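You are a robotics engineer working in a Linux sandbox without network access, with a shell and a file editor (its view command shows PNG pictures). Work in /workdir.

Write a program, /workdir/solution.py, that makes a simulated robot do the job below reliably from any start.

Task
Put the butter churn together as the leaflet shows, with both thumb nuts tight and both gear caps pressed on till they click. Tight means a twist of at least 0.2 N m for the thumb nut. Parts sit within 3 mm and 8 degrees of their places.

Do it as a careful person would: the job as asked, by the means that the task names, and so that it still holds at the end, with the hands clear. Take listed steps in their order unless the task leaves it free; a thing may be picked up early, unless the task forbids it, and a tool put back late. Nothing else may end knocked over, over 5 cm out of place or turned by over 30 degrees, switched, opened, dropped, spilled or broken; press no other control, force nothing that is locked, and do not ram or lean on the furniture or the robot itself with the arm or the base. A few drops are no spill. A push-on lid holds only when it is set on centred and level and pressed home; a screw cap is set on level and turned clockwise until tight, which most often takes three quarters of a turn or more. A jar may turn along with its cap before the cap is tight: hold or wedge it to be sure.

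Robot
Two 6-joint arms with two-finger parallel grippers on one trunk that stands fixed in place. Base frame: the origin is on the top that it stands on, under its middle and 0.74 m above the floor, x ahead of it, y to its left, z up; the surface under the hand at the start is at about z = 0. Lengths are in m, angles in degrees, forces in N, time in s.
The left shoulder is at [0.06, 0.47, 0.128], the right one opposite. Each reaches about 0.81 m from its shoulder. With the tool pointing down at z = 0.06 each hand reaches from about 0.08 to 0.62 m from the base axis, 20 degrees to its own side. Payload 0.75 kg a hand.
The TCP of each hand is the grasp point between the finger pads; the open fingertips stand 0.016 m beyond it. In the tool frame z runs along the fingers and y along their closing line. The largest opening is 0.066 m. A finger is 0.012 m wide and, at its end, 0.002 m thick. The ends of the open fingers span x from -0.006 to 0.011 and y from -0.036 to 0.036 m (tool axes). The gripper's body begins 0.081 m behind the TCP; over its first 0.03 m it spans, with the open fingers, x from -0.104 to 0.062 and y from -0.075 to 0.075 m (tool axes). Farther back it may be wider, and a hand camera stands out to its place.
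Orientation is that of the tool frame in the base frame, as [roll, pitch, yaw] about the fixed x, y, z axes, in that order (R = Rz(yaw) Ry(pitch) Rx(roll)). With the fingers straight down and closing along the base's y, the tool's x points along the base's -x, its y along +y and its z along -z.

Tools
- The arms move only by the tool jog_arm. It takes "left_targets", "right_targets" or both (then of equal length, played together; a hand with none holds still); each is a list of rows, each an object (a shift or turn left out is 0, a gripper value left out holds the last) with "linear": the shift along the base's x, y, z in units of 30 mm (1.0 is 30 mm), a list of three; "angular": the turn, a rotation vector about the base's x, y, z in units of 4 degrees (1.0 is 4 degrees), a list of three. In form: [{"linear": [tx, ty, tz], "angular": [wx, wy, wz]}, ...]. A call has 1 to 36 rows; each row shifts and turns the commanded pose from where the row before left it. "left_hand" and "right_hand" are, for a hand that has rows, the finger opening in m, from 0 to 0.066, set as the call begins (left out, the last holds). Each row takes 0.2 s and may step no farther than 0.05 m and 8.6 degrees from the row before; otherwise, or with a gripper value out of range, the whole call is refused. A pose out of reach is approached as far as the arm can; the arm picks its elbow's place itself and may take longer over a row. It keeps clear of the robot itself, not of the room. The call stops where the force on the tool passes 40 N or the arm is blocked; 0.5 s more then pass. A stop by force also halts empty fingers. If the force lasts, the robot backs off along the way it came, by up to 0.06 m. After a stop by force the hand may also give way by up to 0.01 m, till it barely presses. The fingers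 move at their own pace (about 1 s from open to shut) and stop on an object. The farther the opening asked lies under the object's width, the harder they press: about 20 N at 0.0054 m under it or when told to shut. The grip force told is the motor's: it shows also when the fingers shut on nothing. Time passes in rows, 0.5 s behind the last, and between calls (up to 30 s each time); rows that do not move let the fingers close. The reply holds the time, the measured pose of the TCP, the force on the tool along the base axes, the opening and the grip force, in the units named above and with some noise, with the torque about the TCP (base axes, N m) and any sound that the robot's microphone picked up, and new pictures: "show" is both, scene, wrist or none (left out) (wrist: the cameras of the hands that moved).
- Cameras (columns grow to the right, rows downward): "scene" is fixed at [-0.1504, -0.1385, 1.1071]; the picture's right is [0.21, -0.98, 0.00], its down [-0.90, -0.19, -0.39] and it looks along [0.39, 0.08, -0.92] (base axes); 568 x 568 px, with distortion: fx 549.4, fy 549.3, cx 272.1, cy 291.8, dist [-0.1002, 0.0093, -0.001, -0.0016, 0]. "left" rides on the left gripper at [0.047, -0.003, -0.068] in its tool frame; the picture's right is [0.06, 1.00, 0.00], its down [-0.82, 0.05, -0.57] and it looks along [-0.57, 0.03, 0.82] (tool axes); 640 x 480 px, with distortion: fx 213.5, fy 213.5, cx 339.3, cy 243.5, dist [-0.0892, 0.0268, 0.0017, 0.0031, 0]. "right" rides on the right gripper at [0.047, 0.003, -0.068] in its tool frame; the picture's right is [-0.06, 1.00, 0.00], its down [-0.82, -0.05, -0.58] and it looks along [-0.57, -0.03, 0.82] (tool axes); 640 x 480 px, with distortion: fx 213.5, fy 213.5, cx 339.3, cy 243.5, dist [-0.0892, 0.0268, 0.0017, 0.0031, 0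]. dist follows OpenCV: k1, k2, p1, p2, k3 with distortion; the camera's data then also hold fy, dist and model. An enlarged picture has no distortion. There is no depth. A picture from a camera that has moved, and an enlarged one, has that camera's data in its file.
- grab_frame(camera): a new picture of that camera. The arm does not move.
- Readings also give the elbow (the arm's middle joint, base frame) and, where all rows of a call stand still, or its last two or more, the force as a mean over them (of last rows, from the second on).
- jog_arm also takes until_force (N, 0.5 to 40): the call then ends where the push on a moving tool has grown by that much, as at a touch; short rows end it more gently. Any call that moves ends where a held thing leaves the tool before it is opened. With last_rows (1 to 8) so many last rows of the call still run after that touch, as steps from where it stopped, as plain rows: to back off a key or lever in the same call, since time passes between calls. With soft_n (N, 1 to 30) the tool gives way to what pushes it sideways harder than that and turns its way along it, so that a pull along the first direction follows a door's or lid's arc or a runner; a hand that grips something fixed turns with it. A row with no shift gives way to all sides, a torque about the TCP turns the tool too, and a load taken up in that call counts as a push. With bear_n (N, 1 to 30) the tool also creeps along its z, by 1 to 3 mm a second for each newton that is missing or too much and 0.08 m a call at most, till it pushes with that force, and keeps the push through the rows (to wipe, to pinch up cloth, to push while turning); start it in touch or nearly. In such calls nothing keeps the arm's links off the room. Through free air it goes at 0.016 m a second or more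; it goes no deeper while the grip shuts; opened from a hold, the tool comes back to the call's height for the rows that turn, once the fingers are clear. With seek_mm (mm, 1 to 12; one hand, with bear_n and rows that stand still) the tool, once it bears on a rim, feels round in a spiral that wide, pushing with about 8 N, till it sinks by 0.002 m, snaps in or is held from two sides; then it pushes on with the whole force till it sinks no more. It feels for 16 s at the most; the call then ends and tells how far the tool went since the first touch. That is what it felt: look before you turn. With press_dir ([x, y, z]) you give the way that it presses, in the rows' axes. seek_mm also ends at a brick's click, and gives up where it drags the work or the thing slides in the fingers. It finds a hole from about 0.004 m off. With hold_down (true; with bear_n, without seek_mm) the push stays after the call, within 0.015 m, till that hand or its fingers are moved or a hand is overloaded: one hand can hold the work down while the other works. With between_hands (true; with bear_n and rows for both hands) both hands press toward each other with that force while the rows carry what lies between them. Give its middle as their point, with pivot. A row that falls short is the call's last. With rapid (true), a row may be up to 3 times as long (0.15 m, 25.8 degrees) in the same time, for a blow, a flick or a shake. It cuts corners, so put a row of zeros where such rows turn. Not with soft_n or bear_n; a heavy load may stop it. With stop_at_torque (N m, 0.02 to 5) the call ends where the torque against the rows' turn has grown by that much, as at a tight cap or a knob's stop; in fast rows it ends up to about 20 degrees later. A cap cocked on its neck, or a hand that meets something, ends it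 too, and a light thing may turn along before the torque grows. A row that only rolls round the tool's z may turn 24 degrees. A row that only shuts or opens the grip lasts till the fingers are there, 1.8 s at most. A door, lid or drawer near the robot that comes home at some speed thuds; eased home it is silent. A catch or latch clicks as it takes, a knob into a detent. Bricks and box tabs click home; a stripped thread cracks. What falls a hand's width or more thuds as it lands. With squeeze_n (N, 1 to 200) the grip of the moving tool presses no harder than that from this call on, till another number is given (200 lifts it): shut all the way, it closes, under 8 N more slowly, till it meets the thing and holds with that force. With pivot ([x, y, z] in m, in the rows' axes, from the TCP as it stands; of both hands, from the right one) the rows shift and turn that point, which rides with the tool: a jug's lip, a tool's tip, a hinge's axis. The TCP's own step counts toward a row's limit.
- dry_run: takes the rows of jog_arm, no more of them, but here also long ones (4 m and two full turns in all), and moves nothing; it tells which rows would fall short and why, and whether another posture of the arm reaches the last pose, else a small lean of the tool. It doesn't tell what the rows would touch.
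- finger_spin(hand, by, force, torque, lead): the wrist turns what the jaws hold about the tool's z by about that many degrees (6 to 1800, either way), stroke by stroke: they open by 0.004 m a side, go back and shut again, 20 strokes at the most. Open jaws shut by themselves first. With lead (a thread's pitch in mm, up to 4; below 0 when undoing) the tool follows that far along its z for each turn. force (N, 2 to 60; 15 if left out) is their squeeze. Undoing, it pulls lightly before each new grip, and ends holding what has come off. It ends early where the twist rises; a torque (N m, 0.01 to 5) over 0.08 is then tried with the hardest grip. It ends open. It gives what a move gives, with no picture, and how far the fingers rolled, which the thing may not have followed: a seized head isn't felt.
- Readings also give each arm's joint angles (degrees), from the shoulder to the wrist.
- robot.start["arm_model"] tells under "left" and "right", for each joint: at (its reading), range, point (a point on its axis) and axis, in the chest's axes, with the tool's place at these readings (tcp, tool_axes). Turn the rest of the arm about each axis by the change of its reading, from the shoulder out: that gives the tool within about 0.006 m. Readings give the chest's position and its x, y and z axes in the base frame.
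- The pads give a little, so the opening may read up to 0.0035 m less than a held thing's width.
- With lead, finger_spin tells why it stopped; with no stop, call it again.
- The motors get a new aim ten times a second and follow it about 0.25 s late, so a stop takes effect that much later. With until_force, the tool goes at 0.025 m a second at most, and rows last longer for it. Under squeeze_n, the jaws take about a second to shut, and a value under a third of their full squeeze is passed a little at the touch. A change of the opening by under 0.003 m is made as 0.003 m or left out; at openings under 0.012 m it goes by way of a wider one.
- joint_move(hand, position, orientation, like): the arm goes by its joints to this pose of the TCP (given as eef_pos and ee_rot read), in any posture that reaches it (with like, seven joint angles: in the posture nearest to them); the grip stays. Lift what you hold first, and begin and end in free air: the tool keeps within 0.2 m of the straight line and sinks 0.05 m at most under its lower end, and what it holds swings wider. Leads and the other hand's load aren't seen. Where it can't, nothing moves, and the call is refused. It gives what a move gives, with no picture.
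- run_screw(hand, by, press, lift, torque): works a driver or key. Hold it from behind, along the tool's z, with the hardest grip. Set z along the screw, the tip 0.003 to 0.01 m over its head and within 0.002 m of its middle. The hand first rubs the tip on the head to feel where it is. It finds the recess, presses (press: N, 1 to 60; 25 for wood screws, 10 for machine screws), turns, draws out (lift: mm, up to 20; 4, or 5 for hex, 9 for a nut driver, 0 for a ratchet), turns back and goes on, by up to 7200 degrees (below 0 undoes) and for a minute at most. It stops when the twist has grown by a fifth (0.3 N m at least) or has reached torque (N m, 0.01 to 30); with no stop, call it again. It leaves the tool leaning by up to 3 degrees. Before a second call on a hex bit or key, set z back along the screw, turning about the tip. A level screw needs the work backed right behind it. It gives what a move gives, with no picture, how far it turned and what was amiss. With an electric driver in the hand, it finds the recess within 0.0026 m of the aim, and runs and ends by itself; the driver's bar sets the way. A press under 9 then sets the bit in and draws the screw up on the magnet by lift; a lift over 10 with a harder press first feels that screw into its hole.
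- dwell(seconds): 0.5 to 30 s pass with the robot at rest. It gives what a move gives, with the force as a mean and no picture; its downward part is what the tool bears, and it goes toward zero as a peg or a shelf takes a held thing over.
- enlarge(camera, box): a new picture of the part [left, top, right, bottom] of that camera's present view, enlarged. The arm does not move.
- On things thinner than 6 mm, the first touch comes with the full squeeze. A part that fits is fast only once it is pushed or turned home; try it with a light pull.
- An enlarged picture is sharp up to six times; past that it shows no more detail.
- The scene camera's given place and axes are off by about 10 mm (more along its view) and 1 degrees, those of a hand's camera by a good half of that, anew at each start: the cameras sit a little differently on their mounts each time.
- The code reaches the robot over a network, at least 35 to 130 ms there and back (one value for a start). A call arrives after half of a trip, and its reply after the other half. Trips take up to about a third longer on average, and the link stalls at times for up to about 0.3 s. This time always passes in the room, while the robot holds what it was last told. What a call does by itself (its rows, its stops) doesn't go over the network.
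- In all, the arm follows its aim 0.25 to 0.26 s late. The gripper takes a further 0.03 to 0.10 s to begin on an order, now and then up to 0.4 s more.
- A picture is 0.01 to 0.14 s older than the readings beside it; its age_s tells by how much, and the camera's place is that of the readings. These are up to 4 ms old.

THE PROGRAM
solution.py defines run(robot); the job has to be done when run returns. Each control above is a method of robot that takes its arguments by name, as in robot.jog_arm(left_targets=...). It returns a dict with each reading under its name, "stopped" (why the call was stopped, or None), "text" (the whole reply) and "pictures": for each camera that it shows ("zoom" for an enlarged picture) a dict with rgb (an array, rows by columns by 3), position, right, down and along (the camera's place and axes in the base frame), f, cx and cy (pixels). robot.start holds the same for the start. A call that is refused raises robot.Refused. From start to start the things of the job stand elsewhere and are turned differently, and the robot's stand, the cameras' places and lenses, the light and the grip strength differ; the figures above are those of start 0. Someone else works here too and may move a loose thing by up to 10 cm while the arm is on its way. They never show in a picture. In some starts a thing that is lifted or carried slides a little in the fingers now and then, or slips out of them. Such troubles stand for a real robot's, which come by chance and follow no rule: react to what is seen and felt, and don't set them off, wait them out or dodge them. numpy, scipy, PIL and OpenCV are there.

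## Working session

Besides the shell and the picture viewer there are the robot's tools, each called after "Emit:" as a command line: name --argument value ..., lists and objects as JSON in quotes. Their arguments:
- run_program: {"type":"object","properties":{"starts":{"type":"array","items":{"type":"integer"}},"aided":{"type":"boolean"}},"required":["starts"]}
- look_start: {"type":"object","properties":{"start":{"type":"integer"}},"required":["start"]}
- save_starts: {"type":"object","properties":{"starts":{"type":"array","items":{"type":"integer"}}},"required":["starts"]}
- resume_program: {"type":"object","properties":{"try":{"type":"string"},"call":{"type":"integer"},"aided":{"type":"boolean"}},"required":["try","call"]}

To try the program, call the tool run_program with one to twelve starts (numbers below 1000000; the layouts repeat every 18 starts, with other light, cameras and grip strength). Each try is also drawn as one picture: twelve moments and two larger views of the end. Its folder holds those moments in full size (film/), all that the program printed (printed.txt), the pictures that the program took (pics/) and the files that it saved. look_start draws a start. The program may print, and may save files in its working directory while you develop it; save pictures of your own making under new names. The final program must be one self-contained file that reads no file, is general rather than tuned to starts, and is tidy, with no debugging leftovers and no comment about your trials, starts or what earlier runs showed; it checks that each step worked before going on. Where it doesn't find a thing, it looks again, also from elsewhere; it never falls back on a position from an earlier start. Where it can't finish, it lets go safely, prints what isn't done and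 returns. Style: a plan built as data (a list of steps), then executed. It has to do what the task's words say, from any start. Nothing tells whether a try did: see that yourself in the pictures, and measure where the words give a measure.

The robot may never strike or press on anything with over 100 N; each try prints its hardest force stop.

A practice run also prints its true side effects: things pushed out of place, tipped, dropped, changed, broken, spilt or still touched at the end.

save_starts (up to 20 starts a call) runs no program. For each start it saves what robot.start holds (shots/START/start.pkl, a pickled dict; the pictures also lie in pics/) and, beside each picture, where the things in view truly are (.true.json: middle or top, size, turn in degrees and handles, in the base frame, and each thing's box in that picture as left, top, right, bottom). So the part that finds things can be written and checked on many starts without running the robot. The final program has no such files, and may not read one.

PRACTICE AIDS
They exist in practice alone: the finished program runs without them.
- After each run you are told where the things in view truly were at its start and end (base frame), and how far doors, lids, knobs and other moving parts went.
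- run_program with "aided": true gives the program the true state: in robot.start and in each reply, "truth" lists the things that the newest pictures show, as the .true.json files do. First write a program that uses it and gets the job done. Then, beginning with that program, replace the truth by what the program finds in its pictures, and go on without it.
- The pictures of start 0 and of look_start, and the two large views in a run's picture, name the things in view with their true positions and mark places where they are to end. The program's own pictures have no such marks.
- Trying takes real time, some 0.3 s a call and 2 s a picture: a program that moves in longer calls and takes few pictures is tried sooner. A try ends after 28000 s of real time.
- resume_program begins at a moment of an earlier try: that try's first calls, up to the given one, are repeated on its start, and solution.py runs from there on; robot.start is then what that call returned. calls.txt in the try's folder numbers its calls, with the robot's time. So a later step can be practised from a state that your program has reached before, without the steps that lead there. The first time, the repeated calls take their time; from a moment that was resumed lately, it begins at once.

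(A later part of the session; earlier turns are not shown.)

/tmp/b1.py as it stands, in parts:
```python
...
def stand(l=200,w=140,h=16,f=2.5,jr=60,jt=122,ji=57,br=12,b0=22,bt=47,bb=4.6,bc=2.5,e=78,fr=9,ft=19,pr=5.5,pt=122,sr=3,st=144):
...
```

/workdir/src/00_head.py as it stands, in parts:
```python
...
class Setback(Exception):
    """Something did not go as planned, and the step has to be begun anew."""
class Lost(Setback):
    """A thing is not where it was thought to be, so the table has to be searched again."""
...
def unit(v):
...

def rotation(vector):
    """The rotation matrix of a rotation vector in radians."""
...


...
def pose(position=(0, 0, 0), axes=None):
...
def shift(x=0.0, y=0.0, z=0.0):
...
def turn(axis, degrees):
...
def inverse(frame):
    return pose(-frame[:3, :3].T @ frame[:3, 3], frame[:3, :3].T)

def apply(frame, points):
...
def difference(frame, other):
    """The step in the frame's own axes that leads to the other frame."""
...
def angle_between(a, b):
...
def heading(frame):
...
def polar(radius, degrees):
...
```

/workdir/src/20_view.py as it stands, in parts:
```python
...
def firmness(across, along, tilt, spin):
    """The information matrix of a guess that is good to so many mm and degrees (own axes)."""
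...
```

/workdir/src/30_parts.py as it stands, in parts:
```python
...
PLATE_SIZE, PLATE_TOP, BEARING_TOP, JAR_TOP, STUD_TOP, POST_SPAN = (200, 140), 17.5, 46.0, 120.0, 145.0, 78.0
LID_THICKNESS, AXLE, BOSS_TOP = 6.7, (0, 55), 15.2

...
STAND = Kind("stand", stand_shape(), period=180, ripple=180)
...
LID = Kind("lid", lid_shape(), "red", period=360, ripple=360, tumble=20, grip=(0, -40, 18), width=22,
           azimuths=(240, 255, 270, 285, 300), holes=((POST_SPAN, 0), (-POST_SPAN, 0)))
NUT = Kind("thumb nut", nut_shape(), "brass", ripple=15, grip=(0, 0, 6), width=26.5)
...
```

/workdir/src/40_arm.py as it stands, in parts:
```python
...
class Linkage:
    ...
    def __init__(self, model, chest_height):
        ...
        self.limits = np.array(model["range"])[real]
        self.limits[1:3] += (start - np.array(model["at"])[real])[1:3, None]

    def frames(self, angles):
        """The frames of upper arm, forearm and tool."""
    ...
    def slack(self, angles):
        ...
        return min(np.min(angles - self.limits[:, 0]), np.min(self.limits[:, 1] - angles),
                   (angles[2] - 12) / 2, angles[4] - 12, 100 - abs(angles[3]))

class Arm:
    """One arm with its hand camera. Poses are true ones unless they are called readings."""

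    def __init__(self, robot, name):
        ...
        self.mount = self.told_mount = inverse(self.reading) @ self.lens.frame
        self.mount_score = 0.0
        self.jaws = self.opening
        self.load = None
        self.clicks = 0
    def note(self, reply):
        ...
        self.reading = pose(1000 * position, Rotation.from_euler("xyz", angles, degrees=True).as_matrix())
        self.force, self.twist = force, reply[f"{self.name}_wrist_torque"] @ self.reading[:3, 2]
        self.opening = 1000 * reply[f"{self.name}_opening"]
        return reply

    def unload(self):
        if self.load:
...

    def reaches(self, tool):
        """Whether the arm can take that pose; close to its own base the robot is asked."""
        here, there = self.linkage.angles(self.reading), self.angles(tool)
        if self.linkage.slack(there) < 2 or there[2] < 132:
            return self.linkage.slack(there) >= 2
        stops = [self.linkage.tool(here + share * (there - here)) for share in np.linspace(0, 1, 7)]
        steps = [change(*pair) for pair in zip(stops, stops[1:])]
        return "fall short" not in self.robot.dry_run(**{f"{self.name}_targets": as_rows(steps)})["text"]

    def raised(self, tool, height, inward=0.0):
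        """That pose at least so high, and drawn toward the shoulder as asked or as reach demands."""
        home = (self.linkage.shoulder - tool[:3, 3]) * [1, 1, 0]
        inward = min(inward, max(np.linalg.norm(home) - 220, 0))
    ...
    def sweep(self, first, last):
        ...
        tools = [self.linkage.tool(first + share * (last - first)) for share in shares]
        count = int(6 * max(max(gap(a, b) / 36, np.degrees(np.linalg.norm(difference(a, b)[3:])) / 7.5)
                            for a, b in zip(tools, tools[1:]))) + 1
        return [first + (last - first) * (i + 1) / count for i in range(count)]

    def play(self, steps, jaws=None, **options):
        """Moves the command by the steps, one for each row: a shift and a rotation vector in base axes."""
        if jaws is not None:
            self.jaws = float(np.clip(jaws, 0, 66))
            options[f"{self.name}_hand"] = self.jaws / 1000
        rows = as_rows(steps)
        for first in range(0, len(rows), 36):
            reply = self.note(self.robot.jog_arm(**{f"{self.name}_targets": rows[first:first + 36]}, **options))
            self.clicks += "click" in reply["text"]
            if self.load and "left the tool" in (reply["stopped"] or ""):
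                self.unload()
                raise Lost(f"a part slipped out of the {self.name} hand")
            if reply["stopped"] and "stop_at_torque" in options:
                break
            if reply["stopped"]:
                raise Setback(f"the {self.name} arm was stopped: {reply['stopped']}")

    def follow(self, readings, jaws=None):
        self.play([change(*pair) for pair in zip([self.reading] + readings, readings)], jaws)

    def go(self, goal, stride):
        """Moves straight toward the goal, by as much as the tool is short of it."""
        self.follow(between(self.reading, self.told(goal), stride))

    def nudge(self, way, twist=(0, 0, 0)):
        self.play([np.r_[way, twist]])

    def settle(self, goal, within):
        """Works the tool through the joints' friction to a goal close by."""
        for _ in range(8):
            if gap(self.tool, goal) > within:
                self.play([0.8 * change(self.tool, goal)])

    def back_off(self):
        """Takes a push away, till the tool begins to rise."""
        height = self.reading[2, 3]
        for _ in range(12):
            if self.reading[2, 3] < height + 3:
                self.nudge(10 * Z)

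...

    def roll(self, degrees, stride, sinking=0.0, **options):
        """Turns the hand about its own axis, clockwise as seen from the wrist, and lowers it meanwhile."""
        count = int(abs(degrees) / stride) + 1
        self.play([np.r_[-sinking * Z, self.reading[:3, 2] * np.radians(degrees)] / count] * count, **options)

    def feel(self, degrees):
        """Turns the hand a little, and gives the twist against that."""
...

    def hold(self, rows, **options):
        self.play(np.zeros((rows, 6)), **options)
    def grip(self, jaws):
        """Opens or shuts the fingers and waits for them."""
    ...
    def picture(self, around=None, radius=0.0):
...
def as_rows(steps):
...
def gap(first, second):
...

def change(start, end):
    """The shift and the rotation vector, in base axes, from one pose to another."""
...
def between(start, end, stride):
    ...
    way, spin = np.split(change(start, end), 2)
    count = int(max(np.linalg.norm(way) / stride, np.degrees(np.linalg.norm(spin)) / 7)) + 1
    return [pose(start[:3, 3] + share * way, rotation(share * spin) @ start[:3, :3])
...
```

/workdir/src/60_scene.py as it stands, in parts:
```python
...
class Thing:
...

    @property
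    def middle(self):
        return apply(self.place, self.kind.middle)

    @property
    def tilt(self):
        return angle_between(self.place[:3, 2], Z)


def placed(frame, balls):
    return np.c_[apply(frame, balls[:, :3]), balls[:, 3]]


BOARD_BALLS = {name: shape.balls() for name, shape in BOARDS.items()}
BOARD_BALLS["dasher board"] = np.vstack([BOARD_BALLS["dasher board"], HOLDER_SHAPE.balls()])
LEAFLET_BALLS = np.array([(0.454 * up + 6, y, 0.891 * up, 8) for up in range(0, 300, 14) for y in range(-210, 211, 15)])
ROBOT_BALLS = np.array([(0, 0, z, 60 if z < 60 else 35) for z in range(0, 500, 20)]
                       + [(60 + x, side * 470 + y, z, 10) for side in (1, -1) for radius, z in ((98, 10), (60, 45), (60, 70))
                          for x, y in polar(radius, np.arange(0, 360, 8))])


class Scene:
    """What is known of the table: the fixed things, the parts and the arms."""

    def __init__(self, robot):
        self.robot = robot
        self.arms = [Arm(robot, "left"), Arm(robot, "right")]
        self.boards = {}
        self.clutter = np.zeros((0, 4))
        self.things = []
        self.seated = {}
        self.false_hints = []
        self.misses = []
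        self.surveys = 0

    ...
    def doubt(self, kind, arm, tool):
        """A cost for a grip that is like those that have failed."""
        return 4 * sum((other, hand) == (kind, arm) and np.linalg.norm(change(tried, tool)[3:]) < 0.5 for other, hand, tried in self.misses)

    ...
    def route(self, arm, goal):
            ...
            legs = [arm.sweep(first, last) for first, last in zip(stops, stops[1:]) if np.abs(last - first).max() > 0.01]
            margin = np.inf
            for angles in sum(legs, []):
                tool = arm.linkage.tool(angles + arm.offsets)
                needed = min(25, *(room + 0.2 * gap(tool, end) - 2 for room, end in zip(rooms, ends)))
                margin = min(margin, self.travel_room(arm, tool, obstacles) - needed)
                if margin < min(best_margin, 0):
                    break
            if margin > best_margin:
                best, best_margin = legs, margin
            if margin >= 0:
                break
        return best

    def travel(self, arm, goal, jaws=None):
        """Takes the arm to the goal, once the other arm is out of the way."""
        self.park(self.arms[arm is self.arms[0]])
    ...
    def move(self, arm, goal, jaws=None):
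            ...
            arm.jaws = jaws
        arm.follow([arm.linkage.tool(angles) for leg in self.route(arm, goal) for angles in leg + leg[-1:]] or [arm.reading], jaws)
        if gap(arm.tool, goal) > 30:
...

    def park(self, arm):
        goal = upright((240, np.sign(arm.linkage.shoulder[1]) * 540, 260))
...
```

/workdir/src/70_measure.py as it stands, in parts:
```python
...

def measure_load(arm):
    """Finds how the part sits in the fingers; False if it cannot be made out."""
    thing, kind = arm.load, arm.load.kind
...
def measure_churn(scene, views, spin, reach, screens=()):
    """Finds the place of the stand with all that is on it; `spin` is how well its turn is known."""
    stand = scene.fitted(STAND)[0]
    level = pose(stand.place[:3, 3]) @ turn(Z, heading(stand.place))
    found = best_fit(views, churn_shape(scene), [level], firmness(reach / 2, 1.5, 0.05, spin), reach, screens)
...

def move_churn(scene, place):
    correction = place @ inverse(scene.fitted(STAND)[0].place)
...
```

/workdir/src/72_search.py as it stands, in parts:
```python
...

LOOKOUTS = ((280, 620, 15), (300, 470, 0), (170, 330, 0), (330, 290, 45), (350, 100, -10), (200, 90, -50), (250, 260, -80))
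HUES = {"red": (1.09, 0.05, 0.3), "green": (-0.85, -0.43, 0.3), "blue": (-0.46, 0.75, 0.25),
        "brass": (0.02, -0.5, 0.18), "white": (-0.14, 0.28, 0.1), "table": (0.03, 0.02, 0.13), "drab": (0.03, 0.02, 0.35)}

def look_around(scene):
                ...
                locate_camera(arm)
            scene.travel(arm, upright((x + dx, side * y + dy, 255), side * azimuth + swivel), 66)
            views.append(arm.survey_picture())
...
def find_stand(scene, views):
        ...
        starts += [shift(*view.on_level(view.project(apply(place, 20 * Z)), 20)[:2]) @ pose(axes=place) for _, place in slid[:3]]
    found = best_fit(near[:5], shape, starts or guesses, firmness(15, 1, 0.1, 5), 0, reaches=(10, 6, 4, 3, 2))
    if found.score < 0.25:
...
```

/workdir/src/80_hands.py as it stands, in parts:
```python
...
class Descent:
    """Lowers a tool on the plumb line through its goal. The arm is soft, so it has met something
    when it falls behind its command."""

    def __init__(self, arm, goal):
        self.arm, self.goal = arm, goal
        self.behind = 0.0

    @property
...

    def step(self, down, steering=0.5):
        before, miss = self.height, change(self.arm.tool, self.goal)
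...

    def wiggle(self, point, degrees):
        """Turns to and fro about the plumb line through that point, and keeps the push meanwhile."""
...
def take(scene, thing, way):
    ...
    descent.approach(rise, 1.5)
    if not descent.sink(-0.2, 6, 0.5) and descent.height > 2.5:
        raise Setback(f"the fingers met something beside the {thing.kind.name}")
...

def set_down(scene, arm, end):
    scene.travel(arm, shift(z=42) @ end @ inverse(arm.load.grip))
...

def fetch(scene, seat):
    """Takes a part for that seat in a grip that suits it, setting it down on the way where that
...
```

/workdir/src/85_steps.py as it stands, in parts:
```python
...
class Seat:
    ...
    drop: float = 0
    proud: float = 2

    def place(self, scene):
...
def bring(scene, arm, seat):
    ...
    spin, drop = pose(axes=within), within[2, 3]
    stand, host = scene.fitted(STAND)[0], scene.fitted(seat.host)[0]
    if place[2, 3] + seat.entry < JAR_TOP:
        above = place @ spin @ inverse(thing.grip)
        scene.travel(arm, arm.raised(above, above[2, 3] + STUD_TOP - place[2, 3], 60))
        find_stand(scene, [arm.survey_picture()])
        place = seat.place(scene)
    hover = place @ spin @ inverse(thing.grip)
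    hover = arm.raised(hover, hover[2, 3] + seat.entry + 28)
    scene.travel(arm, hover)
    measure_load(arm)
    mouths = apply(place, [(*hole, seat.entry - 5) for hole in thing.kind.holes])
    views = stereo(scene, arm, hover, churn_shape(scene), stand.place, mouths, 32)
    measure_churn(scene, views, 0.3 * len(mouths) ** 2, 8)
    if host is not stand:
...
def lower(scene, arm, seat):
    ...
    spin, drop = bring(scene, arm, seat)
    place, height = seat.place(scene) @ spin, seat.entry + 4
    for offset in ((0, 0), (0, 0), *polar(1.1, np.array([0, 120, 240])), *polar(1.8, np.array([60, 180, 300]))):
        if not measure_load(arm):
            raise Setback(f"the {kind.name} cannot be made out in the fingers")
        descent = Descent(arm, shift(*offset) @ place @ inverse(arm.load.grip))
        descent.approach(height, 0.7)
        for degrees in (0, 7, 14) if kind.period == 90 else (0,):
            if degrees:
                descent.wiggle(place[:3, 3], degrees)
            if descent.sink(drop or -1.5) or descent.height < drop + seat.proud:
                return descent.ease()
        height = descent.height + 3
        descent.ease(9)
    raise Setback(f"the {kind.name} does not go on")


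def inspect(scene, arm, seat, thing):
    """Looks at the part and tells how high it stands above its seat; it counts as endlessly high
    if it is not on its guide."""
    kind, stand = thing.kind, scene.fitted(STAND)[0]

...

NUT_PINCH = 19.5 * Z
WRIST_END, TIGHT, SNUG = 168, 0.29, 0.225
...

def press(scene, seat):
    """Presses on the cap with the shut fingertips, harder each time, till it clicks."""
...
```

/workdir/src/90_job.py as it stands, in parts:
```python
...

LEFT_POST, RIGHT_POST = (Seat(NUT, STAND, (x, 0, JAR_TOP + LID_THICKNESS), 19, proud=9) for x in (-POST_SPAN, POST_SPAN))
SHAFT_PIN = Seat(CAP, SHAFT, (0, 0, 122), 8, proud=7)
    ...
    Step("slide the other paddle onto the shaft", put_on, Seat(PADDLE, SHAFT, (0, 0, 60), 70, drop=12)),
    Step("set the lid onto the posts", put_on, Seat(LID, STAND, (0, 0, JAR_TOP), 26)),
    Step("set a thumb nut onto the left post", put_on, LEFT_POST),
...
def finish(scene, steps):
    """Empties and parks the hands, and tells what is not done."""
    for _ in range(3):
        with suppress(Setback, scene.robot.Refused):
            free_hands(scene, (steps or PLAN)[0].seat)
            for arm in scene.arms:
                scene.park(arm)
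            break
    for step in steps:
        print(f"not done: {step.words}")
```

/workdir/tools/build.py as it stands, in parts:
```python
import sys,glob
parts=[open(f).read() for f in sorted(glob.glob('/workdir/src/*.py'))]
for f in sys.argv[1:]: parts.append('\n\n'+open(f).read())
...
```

```bash
cd /workdir && cp -r src /tmp/src_020
cat > /tmp/fix1.py <<'EOF'
exec(open('/workdir/tools/ed.py').read())
import os; os.chdir('/workdir/src')
sub('00_head.py','''    return pose(-frame[:3, :3].T @ frame[:3, 3], frame[:3, :3].T)''','''    return np.linalg.inv(frame)''')
sub('00_head.py','''def rotation(vector):''','''def limited(v, length):
    return unit(v) * min(np.linalg.norm(v), length)


def rotation(vector):''')
f='40_arm.py'
sub(f,'''        self.limits[1:3] += (start - np.array(model["at"])[real])[1:3, None]
''','''        self.limits[1:3] += (start - np.array(model["at"])[real])[1:3, None]
        self.limits[4, 1] -= 5
''')
sub(f,'(angles[2] - 12) / 2','(angles[2] - 20) / 2')
sub(f,'''    """One arm with its hand camera. Poses are true ones unless they are called readings."""
''','''    """One arm with its hand camera. Poses are true ones unless they are called readings; `aim` is
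    the direction that the fingers are told to have."""

    SAG = 1.35
''')
sub(f,'''        self.mount_score = 0.0
        self.jaws''','''        self.mount_score = 0.0
        self.aim = self.unsagged()
        self.jaws''')
sub(f,'''        self.force, self.twist = force, reply[f"{self.name}_wrist_torque"] @ self.reading[:3, 2]
''','''        self.force = force
''')
sub(f,'''    def unload(self):''','''    def unsagged(self):
        """The direction that the fingers would have if the joints did not give under the arm's weight."""
        hinge = np.cross(Z, self.reading[:3, 3] - self.linkage.shoulder)
        return apply(turn(hinge, -self.SAG), self.reading[:3, 2])

    def unload(self):''')
span(f,'    def reaches(self, tool):','    def raised(','''    def reaches(self, tool):
        """Whether the arm can take that pose; close to its own base the robot is asked, with a margin."""
        slack = self.slack(tool)
        if slack < 2 or self.angles(tool)[2] < 130:
            return slack >= 2
        inward = unit((self.linkage.shoulder - tool[:3, 3]) * [1, 1, 0])
        here, there = self.linkage.angles(self.reading), self.angles(pose(10 * inward - 6 * Z) @ tool)
        stops = [self.linkage.tool(here + share * (there - here)) for share in np.linspace(0, 1, 7)]
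        steps = [change(*pair) for pair in zip(stops, stops[1:])]
        return "fall short" not in self.robot.dry_run(**{f"{self.name}_targets": as_rows(steps)})["text"]

''')
span(f,'    def play(self','    def follow(','''    def play(self, steps, jaws=None, **options):
        """Moves the command by the steps, one for each row: a shift and a rotation vector in base
        axes. Tells whether the rows were ended by the twist that was asked for."""
        if jaws is not None:
            self.jaws = float(np.clip(jaws, 0, 66))
            options[f"{self.name}_hand"] = self.jaws / 1000
        for batch in np.split(np.array(steps), range(36, len(steps), 36)):
            reply = self.note(self.robot.jog_arm(**{f"{self.name}_targets": as_rows(batch)}, **options))
            self.clicks += "click" in reply["text"]
            if reply["stopped"] or "out of reach" in reply["text"]:
                return self.ended_early(reply["stopped"] or "")
            for step in batch:
                self.aim = rotation(step[3:]) @ self.aim
        return False

    def ended_early(self, reason):
        self.aim = self.unsagged()
        twisted, slipped = "the torque grew" in reason, "left the tool" in reason
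        if slipped and self.load:
            self.unload()
            raise Lost(f"a part slipped out of the {self.name} hand")
        if reason and not twisted and not slipped:
            raise Setback(f"the {self.name} arm was stopped: {reason}")
        return twisted

''')
span(f,'    def nudge(self','    def back_off(','''    def nudge(self, way, twist=(0, 0, 0)):
        self.play([np.r_[limited(way, 40), limited(twist, np.radians(5))]])

    def relax(self):
        """Takes back the sideways pull that was needed to overcome the joints' friction."""
        self.nudge(limited(0.5 * self.force * [1, 1, 0], 3.5))

    def settle(self, goal, within):
        """Works the tool through the joints' friction to a goal close by."""
        for _ in range(8):
            if gap(self.tool, goal) > within:
                self.nudge(*np.split(0.8 * change(self.tool, goal), 2))
        self.relax()

''')
span(f,'    def roll(self','    def hold(','''    def roll(self, degrees, stride, sinking=0.0, **options):
        """Turns the hand about its own axis, clockwise as seen from the wrist, and lowers it meanwhile."""
        count = int(abs(degrees) / stride) + 1
        return self.play([np.r_[-sinking * Z, self.aim * np.radians(degrees)] / count] * count, **options)

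''')
sub(f,'''def change(start, end):''','''def twist(first, second):
    """The angle of the turn from one pose to another."""
    return np.degrees(np.linalg.norm(change(first, second)[3:]))


def change(start, end):''')
sub(f,'''max(max(gap(a, b) / 36, np.degrees(np.linalg.norm(difference(a, b)[3:])) / 7.5)
                            for a, b in zip(tools, tools[1:]))) + 1''','''max(max(gap(a, b) / 36, twist(a, b) / 7.5) for a, b in zip(tools, tools[1:]))) + 1''')
sub(f,'''    count = int(max(np.linalg.norm(way) / stride, np.degrees(np.linalg.norm(spin)) / 7)) + 1''','''    count = int(max(gap(start, end) / stride, twist(start, end) / 7)) + 1''')
sub(f,'''    def nudge(self, way, twist=(0, 0, 0)):
        self.play([np.r_[limited(way, 40), limited(twist, np.radians(5))]])''','''    def nudge(self, way, spin=(0, 0, 0)):
        self.play([np.r_[limited(way, 40), limited(spin, np.radians(5))]])''')

f='60_scene.py'
sub(f,'np.linalg.norm(change(tried, tool)[3:]) < 0.5 for','twist(tried, tool) < 28 for')
sub(f,'''            margin = np.inf
            for angles in sum(legs, []):
                tool = arm.linkage.tool(angles + arm.offsets)
                needed = min(25, *(room + 0.2 * gap(tool, end) - 2 for room, end in zip(rooms, ends)))
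                margin = min(margin, self.travel_room(arm, tool, obstacles) - needed)
                if margin < min(best_margin, 0):
                    break''','''            margin = np.inf
            for angles in sum(legs, []):
                tool = arm.linkage.tool(angles + arm.offsets)
                needed = min(25, *(room + 0.2 * gap(tool, end) - 2 for room, end in zip(rooms, ends)))
                margin = min(margin, (self.travel_room(arm, tool, obstacles) - needed) / max(needed, 8))
                if margin < min(best_margin, 0):
                    break''')
sub(f,'''            if margin >= 0:
                break
        return best
''','''            if margin >= 0:
                break
        if best_margin < -1:
            raise Setback(f"the {arm.name} arm has no free way")
        return best
''')
span(f,'''        arm.follow([arm.linkage.tool(angles) for leg''','''    def park(''','''        for _ in range(3):
            arm.follow([arm.linkage.tool(angles) for leg in self.route(arm, goal) for angles in leg + leg[-1:]] or [arm.reading], jaws)
            if gap(arm.tool, goal) < 25 and twist(arm.tool, goal) < 8:
                return
        raise Setback(f"the {arm.name} arm did not get where it was going")

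''')

f='70_measure.py'
span(f,'''    stand = scene.fitted(STAND)[0]
    level = pose(stand.place''','''def move_churn''','''    shape, place = churn_shape(scene), scene.fitted(STAND)[0].place
    level = pose(place[:3, 3]) @ turn(Z, heading(place))
    found = best_fit(views, shape, [level], firmness(reach / 2, 1.5, 0.05, spin), reach, screens)
    if found.score < 0.36:
        wider = best_fit(views, shape, [level @ turn(Z, angle) for angle in range(-20, 21, 4)], firmness(10, 1.5, 0.05, 3), 30, screens)
        found = wider if wider.score > max(0.36, found.score + 0.05) else found
    if found.score < 0.29:
        raise Lost("the stand is not where it was")
    move_churn(scene, found.place)


''')

f='72_search.py'
sub(f,'''LOOKOUTS = ((280, 620, 15), (300, 470, 0), (170, 330, 0), (330, 290, 45), (350, 100, -10), (200, 90, -50), (250, 260, -80))
''','''LOOKOUTS = ((280, 620, 15), (300, 470, 0), (170, 330, 0), (330, 290, 45), (350, 100, -10), (200, 90, -50), (250, 260, -80))
LEFT_LIMIT = 535
''')
sub(f,'''            scene.travel(arm, upright((x + dx, side * y + dy, 255), side * azimuth + swivel), 66)''','''            scene.travel(arm, upright((x + dx, min(side * y + dy, LEFT_LIMIT), 255), side * azimuth + swivel), 66)''')
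sub(f,'''    found = best_fit(near[:5], shape, starts or guesses, firmness''','''    found = best_fit(near[:5], shape, starts + [guesses[len(guesses) // 2]], firmness''')

f='80_hands.py'
sub(f,'''    """Lowers a tool on the plumb line through its goal. The arm is soft, so it has met something
    when it falls behind its command."""

    def __init__(self, arm, goal):
        self.arm, self.goal = arm, goal
        self.behind = 0.0
''','''    """Lowers a tool on the plumb line through its goal. The arm is soft, so it has met something
    when it falls behind its command and reads more than the force of its own friction."""

    def __init__(self, arm, goal):
        self.arm, self.goal = arm, goal
        self.behind = self.friction = 0.0
''')
span(f,'    def step(self, down','    def wiggle(','''    @property
    def push(self):
        return self.arm.force[2] - self.friction

    def step(self, down, steering):
        before, miss = self.height, change(self.arm.tool, self.goal)
        self.arm.nudge(np.r_[steering * miss[:2], -down], 0.5 * miss[3:] * (steering > 0))
        self.behind = max(0.0, self.behind + down - (before - self.height))
        if before - self.height > 0.7 * down > 1:
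            self.friction = np.clip(self.arm.force[2], 0, 6)

    def approach(self, height, within):
        """Comes down through free air to that height, and at most `within` mm off the line."""
        for retreat in (10, 10, 0):
            for _ in range(16):
                room = self.height - height
                if room < 1.5 and self.astray < within or room < -1:
                    break
                self.step(np.clip(room / (1.5 if self.astray < within else 3), 0, 10), 0.6)
            self.behind = 0.0
            if self.astray < within or not retreat:
                return self.arm.relax()
            self.arm.nudge(retreat * Z)

    def sink(self, height, stride=3.0, patience=8.0):
        """Goes on down to that height; False if something stops the tool first."""
        while self.height > height + 0.4:
            if self.push > patience or self.behind > (patience if self.push > 2 else 12):
                return False
            self.step(np.clip(self.height - height + 0.5, 1.5, stride), 0.5 * (self.push < 2.5))
            self.behind *= 0.9
        return True

''')
sub(f,'descent.sink(-0.2, 6, 0.5)','descent.sink(-0.2, 6)')
span(f,'def set_down(','def fetch(','''def set_down(scene, arm, end, within=np.inf):
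    """Sets the held part down and lets go; False if it is stopped more than `within` mm too high."""
    scene.travel(arm, shift(z=42) @ end @ inverse(arm.load.grip))
    for offset in ((0, 0), *polar(2, np.arange(4) * 90)):
        measure_load(arm)
        descent = Descent(arm, shift(*offset) @ end @ inverse(arm.load.grip))
        descent.approach(24, 1.2)
        descent.sink(6, 4)
        descent.sink(-8, patience=5)
        if descent.height < within:
            descent.ease()
            let_go(arm, arm.tool[2, 3] + 35)
            return True
        descent.ease(16)
    return False


def put_aside(scene, arm, seat):
    """Puts the held part back where it stood or, if it did not stand or has slid, on a bare spot."""
    lift_clear(scene, arm)
    thing, place = arm.load, seat.place(scene)
    planner, home = Planner(scene, thing), thing.origin
    stood = angle_between(home[:3, 2], Z) < 8 and home[2, 3] < PLATE_TOP + 5
    if not (stood and planner.best_end(arm, thing.grip, [(0, home, 30)])[0] < np.inf and set_down(scene, arm, home, 9)):
        options = (planner.best_end(arm, thing.grip, planner.ends_on(spot, place, thing.grip)) for spot in planner.spots(place))
        set_down(scene, arm, next((end for cost, end in options if cost < np.inf and arm.reaches(end @ inverse(thing.grip))), home))


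''')

f='85_steps.py'
sub(f,'    proud: float = 2\n','    proud: float = 3.5\n')
span(f,'''    stand, host = scene.fitted(STAND)[0], scene.fitted(seat.host)[0]''','''    measure_load(arm)
    mouths''','''    stand, host = scene.fitted(STAND)[0], scene.fitted(seat.host)[0]

    def hover_at(height):
        tool = seat.place(scene) @ spin @ inverse(thing.grip)
        tool = arm.raised(tool, tool[2, 3] + height)
        scene.travel(arm, tool)
        return tool

    if place[2, 3] + seat.entry < JAR_TOP:
        hover = hover_at(STUD_TOP + 10 - place[2, 3])
        measure_churn(scene, stereo(scene, arm, hover, churn_shape(scene), stand.place, [stand.middle], 100), 2, 15)
    hover = hover_at(seat.entry + 28)
''')
sub(f,'''    mouths = apply(place, [''','''    mouths = apply(seat.place(scene), [''')
sub(f,'''    scene.travel(arm, hover)
    return spin, drop''','''    hover_at(seat.entry + 28)
    return spin, drop''')
span(f,'''    place, height = seat.place(scene) @ spin''','''def inspect(''','''    place, height = seat.place(scene) @ spin, seat.entry + 4
    for offset in ((0, 0), (0, 0), *polar(1.1, np.array([0, 120, 240])), *polar(1.8, np.array([60, 180, 300]))):
        if not measure_load(arm):
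            raise Setback(f"the {kind.name} cannot be made out in the fingers")
        descent = Descent(arm, shift(*offset) @ place @ inverse(arm.load.grip))
        if angle_between(arm.tool[:3, 2], descent.goal[:3, 2]) > 12:
            raise Setback(f"the {kind.name} has tipped in the fingers")
        descent.approach(height, 0.7)
        descent.sink(max(height - 8, drop), 2)
        for degrees in (0, 7, 14) if kind.period == 90 else (0,):
            if degrees:
                descent.wiggle(place[:3, 3], degrees)
            if descent.sink(drop or -1.5, 3.5) or descent.height < drop + seat.proud:
                return descent.ease()
        height = descent.height + 3
        descent.ease(9)
    raise Setback(f"the {kind.name} does not go on")


''')
span(f,'NUT_PINCH = 19.5','def press(','''NUT_PINCH, WRIST_END = 19.5 * Z, 166
FIRST_TWIST, PROOF_TWISTS = 0.15, (0.28, 0.28, 0.27, 0.26, 0.25, 0.24, 0.23, 0.22, 0.21, 0.21)


def pinch_nut(scene, arm, nut):
    """Winds the open hand back, centres it on the nut by sight and shuts it."""
    arm.grip(NUT.width + 12)
    arm.roll(-WRIST_END - arm.spin, 22)
    view = arm.picture(nut.middle, 30)
    found = best_fit([view], NUT.shape, spun(NUT, nut.place), firmness(3, 1.5, 0.5, 8), 10)
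    if found.score < 0.4:
        raise Setback("the thumb nut is not to be seen between the fingers")
    move_churn(scene, shift(*(found.place - nut.place)[:2, 3]) @ scene.fitted(STAND)[0].place)
    nut.place = pose(found.place[:3, 3]) @ turn(Z, heading(found.place))
    arm.settle(upright(nut.place[:3, 3] + NUT_PINCH, heading(arm.tool @ turn(Y, 180))) @ shift(x=-0.5), 1.2)
    arm.grip(0)
    if abs(arm.opening - NUT.width) > 5:
        raise Setback("the fingers did not shut on the thumb nut")


def tighten(scene, seat):
    """Runs the nut down in long strokes. Once it resists, it gets short slow ones, till it has twice
    taken more than the twist that makes it tight; less is asked each time that the fingers slip."""
    descent = come_above(scene, seat, [upright(NUT_PINCH, azimuth) for azimuth in range(-180, 180, 30)], NUT.width + 12)
    arm, nut = descent.arm, scene.seated[seat]
    descent.approach(12, 1.5)
    descent.sink(1, 6)
    asked, proofs, resists = list(PROOF_TWISTS), 0, False
    for stroke in range(30):
        if proofs == 2 or not asked:
            break
        pinch_nut(scene, arm, nut)
        if resists:
            resists = arm.roll(16, 2, stop_at_torque=asked.pop(0))
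            proofs += resists
        else:
            resists = arm.roll(WRIST_END - arm.spin, 10, 1.5 if stroke else 5, stop_at_torque=FIRST_TWIST)
    let_go(arm, churn_top(scene) + 35)
    check(scene, seat, 2.5, arm)
    if not proofs:
        raise Setback("the thumb nut does not get tight")


''')
f='90_job.py'
sub(f,'(x, 0, JAR_TOP + LID_THICKNESS), 19, proud=9)','(x, 0, LID_LEVEL + LID_THICKNESS - 0.8), 18.5, proud=9)')
sub(f,'Seat(LID, STAND, (0, 0, JAR_TOP), 26))','Seat(LID, STAND, (0, 0, LID_LEVEL), 24.5))')
sub('30_parts.py','LID_THICKNESS, AXLE, BOSS_TOP = 6.7, (0, 55), 15.2','LID_LEVEL, LID_THICKNESS, AXLE, BOSS_TOP = 121.5, 6.7, (0, 55), 15.2')
EOF
python3 /tmp/fix1.py; cat tools/mock.py; cat tools/fake.py
```

```text
# runs the whole program on a kinematic robot with perfect sight, to catch exceptions
exec(open('/workdir/tools/plans.py').read().split("if __name__")[0])
Ro=Rotation
class Fake:
    class Refused(Exception): pass
    def __init__(s,start):
        s.start=start; s.st=dict(start); s.mount={n:np.linalg.inv(s.T(n))@s.C(start['pictures'][n]) for n in ('left','right')}; s.spun=0
    def T(s,n): T=np.eye(4); T[:3,3]=s.st[n+'_eef_pos']; T[:3,:3]=Ro.from_euler('xyz',s.st[n+'_ee_rot'],degrees=True).as_matrix(); return T
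    def C(s,p): T=np.eye(4); T[:3,3]=p['position']; T[:3,:3]=np.c_[p['right'],p['down'],p['along']]; return T
    def rep(s,**k): return {**s.st,'text':'','stopped':None,'pictures':{},**k}
    def jog_arm(s,**k):
        for n,arm in zip(('left','right'),SC.arms):
            T=s.T(n)
            for r in k.get(n+'_targets',[]):
                assert np.linalg.norm(r['linear'])*30<=50,r
                assert np.linalg.norm(r['angular'])*4<=8.6 or abs(unit(r['angular'])@T[:3,2])>.999 and np.linalg.norm(r['angular'])<=6,r
                T[:3,3]+=np.array(r['linear'])*.03; T[:3,:3]=Ro.from_rotvec(np.radians(r['angular'])*4).as_matrix()@T[:3,:3]; s.st['clock']+=.2
            s.st[n+'_eef_pos']=list(T[:3,3]); s.st[n+'_ee_rot']=list(Ro.from_matrix(T[:3,:3]).as_euler('xyz',degrees=True))
            if n+'_hand' in k: s.st[n+'_opening']=k[n+'_hand'] or (arm.load.kind.width/1e3 if arm.load else .026)
            s.spun+='stop_at_torque' in k; s.st[n+'_wrist_torque']=[0,0,.4*(s.spun>6)]
        s.st['clock']+=.6
        return s.rep()
    def grab_frame(s,camera,**k):
        C=s.T(camera)@s.mount[camera]; p={**s.start['pictures'][camera],'position':C[:3,3],'right':C[:3,0],'down':C[:3,1],'along':C[:3,2]}
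        return s.rep(pictures={camera:p,'zoom':p})
    enlarge=grab_frame
    def dry_run(s,**k): return s.rep(text='every row is in reach')
def best_fit(views,shape,guesses,*a,**k): return Fit(guesses[0],.7,100,None)
def find_pose(views,kind,middle,*a): return Fit(pose(middle-kind.middle),.5,100,None)
def find_stand(*a): pass
def survey(scene,wanted): pass
for s in map(int,sys.argv[1:]):
    SC=layout(s); r=Proxy(Fake(SC.robot.start)); SC.robot=r
    for a in SC.arms: a.robot=r
    _S=Scene; Scene=lambda robot:SC; run(r); Scene=_S
# crude fake robot to catch exceptions before a real run
import pickle,sys,numpy as np,importlib.util,os
from scipy.spatial.transform import Rotation as Ro
class Fake:
    class Refused(Exception): pass
        D=pickle.load(open(path,'rb')); s.start=D['start']; s.D=D; s.st={k:v for k,v in s.start.items()}; s.n=0
        s.mount={n:np.linalg.inv(s.T(n))@s.C(s.start['pictures'][n]) for n in ('left','right')}; s.i={'left':0,'right':0}
    def T(s,n): T=np.eye(4); T[:3,3]=s.st[n+'_eef_pos']; T[:3,:3]=Ro.from_euler('xyz',s.st[n+'_ee_rot'],degrees=True).as_matrix(); return T
    def C(s,p): T=np.eye(4); T[:3,3]=p['position']; T[:3,:3]=np.c_[p['right'],p['down'],p['along']]; return T
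    def rep(s,**k): s.n+=1; return {**s.st,'text':'','stopped':None,'pictures':{},**k}
    def jog_arm(s,**k):
        for n in ('left','right'):
            T=s.T(n)
            for r in k.get(n+'_targets',[]):
                assert np.linalg.norm(r['linear'])*30<=50 and np.linalg.norm(r['angular'])*4<=8.6,r
                T[:3,3]+=np.array(r['linear'])*.03; T[:3,:3]=Ro.from_rotvec(np.radians(r['angular'])*4).as_matrix()@T[:3,:3]
            s.st[n+'_eef_pos']=list(T[:3,3]); s.st[n+'_ee_rot']=list(Ro.from_matrix(T[:3,:3]).as_euler('xyz',degrees=True))
            if n+'_hand' in k: s.st[n+'_opening']=k[n+'_hand']
        return s.rep()
    def pic(s,n,p):
        if n=='scene': return s.start['pictures']['scene']
        C=s.T(n)@s.mount[n]; return {**p,'position':C[:3,3],'right':C[:3,0],'down':C[:3,1],'along':C[:3,2]}
    def grab_frame(s,camera):
        if camera=='scene': return s.rep(pictures={camera:s.pic(camera,None)})
        L=[d for d in s.D['out'] if d['hand']==camera and d['tag']=='raw']; p=L[s.i[camera]%6]['pic']; s.i[camera]+=1
        return s.rep(pictures={camera:p if s.i[camera]<=6 else s.pic(camera,p)})
    def enlarge(s,camera,box): return s.rep(pictures={'zoom':s.pic(camera,[d for d in s.D['out'] if d['hand']==camera.replace('scene','left') and d['tag']=='finger'][0]['pic'])})
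    def dry_run(s,**k): return s.rep(text='every row is in reach')
    def __getattr__(s,n): return lambda **k: s.rep()
os.makedirs('/tmp/fake_start0',exist_ok=True); os.chdir('/tmp/fake_start0')
import runpy; G=runpy.run_path('/workdir/solution.py')
r=Fake(f'/workdir/runs/009_start{sys.argv[1] if len(sys.argv)>1 else 0}/survey.pkl'); G['run'](r); print('calls',r.n)
```

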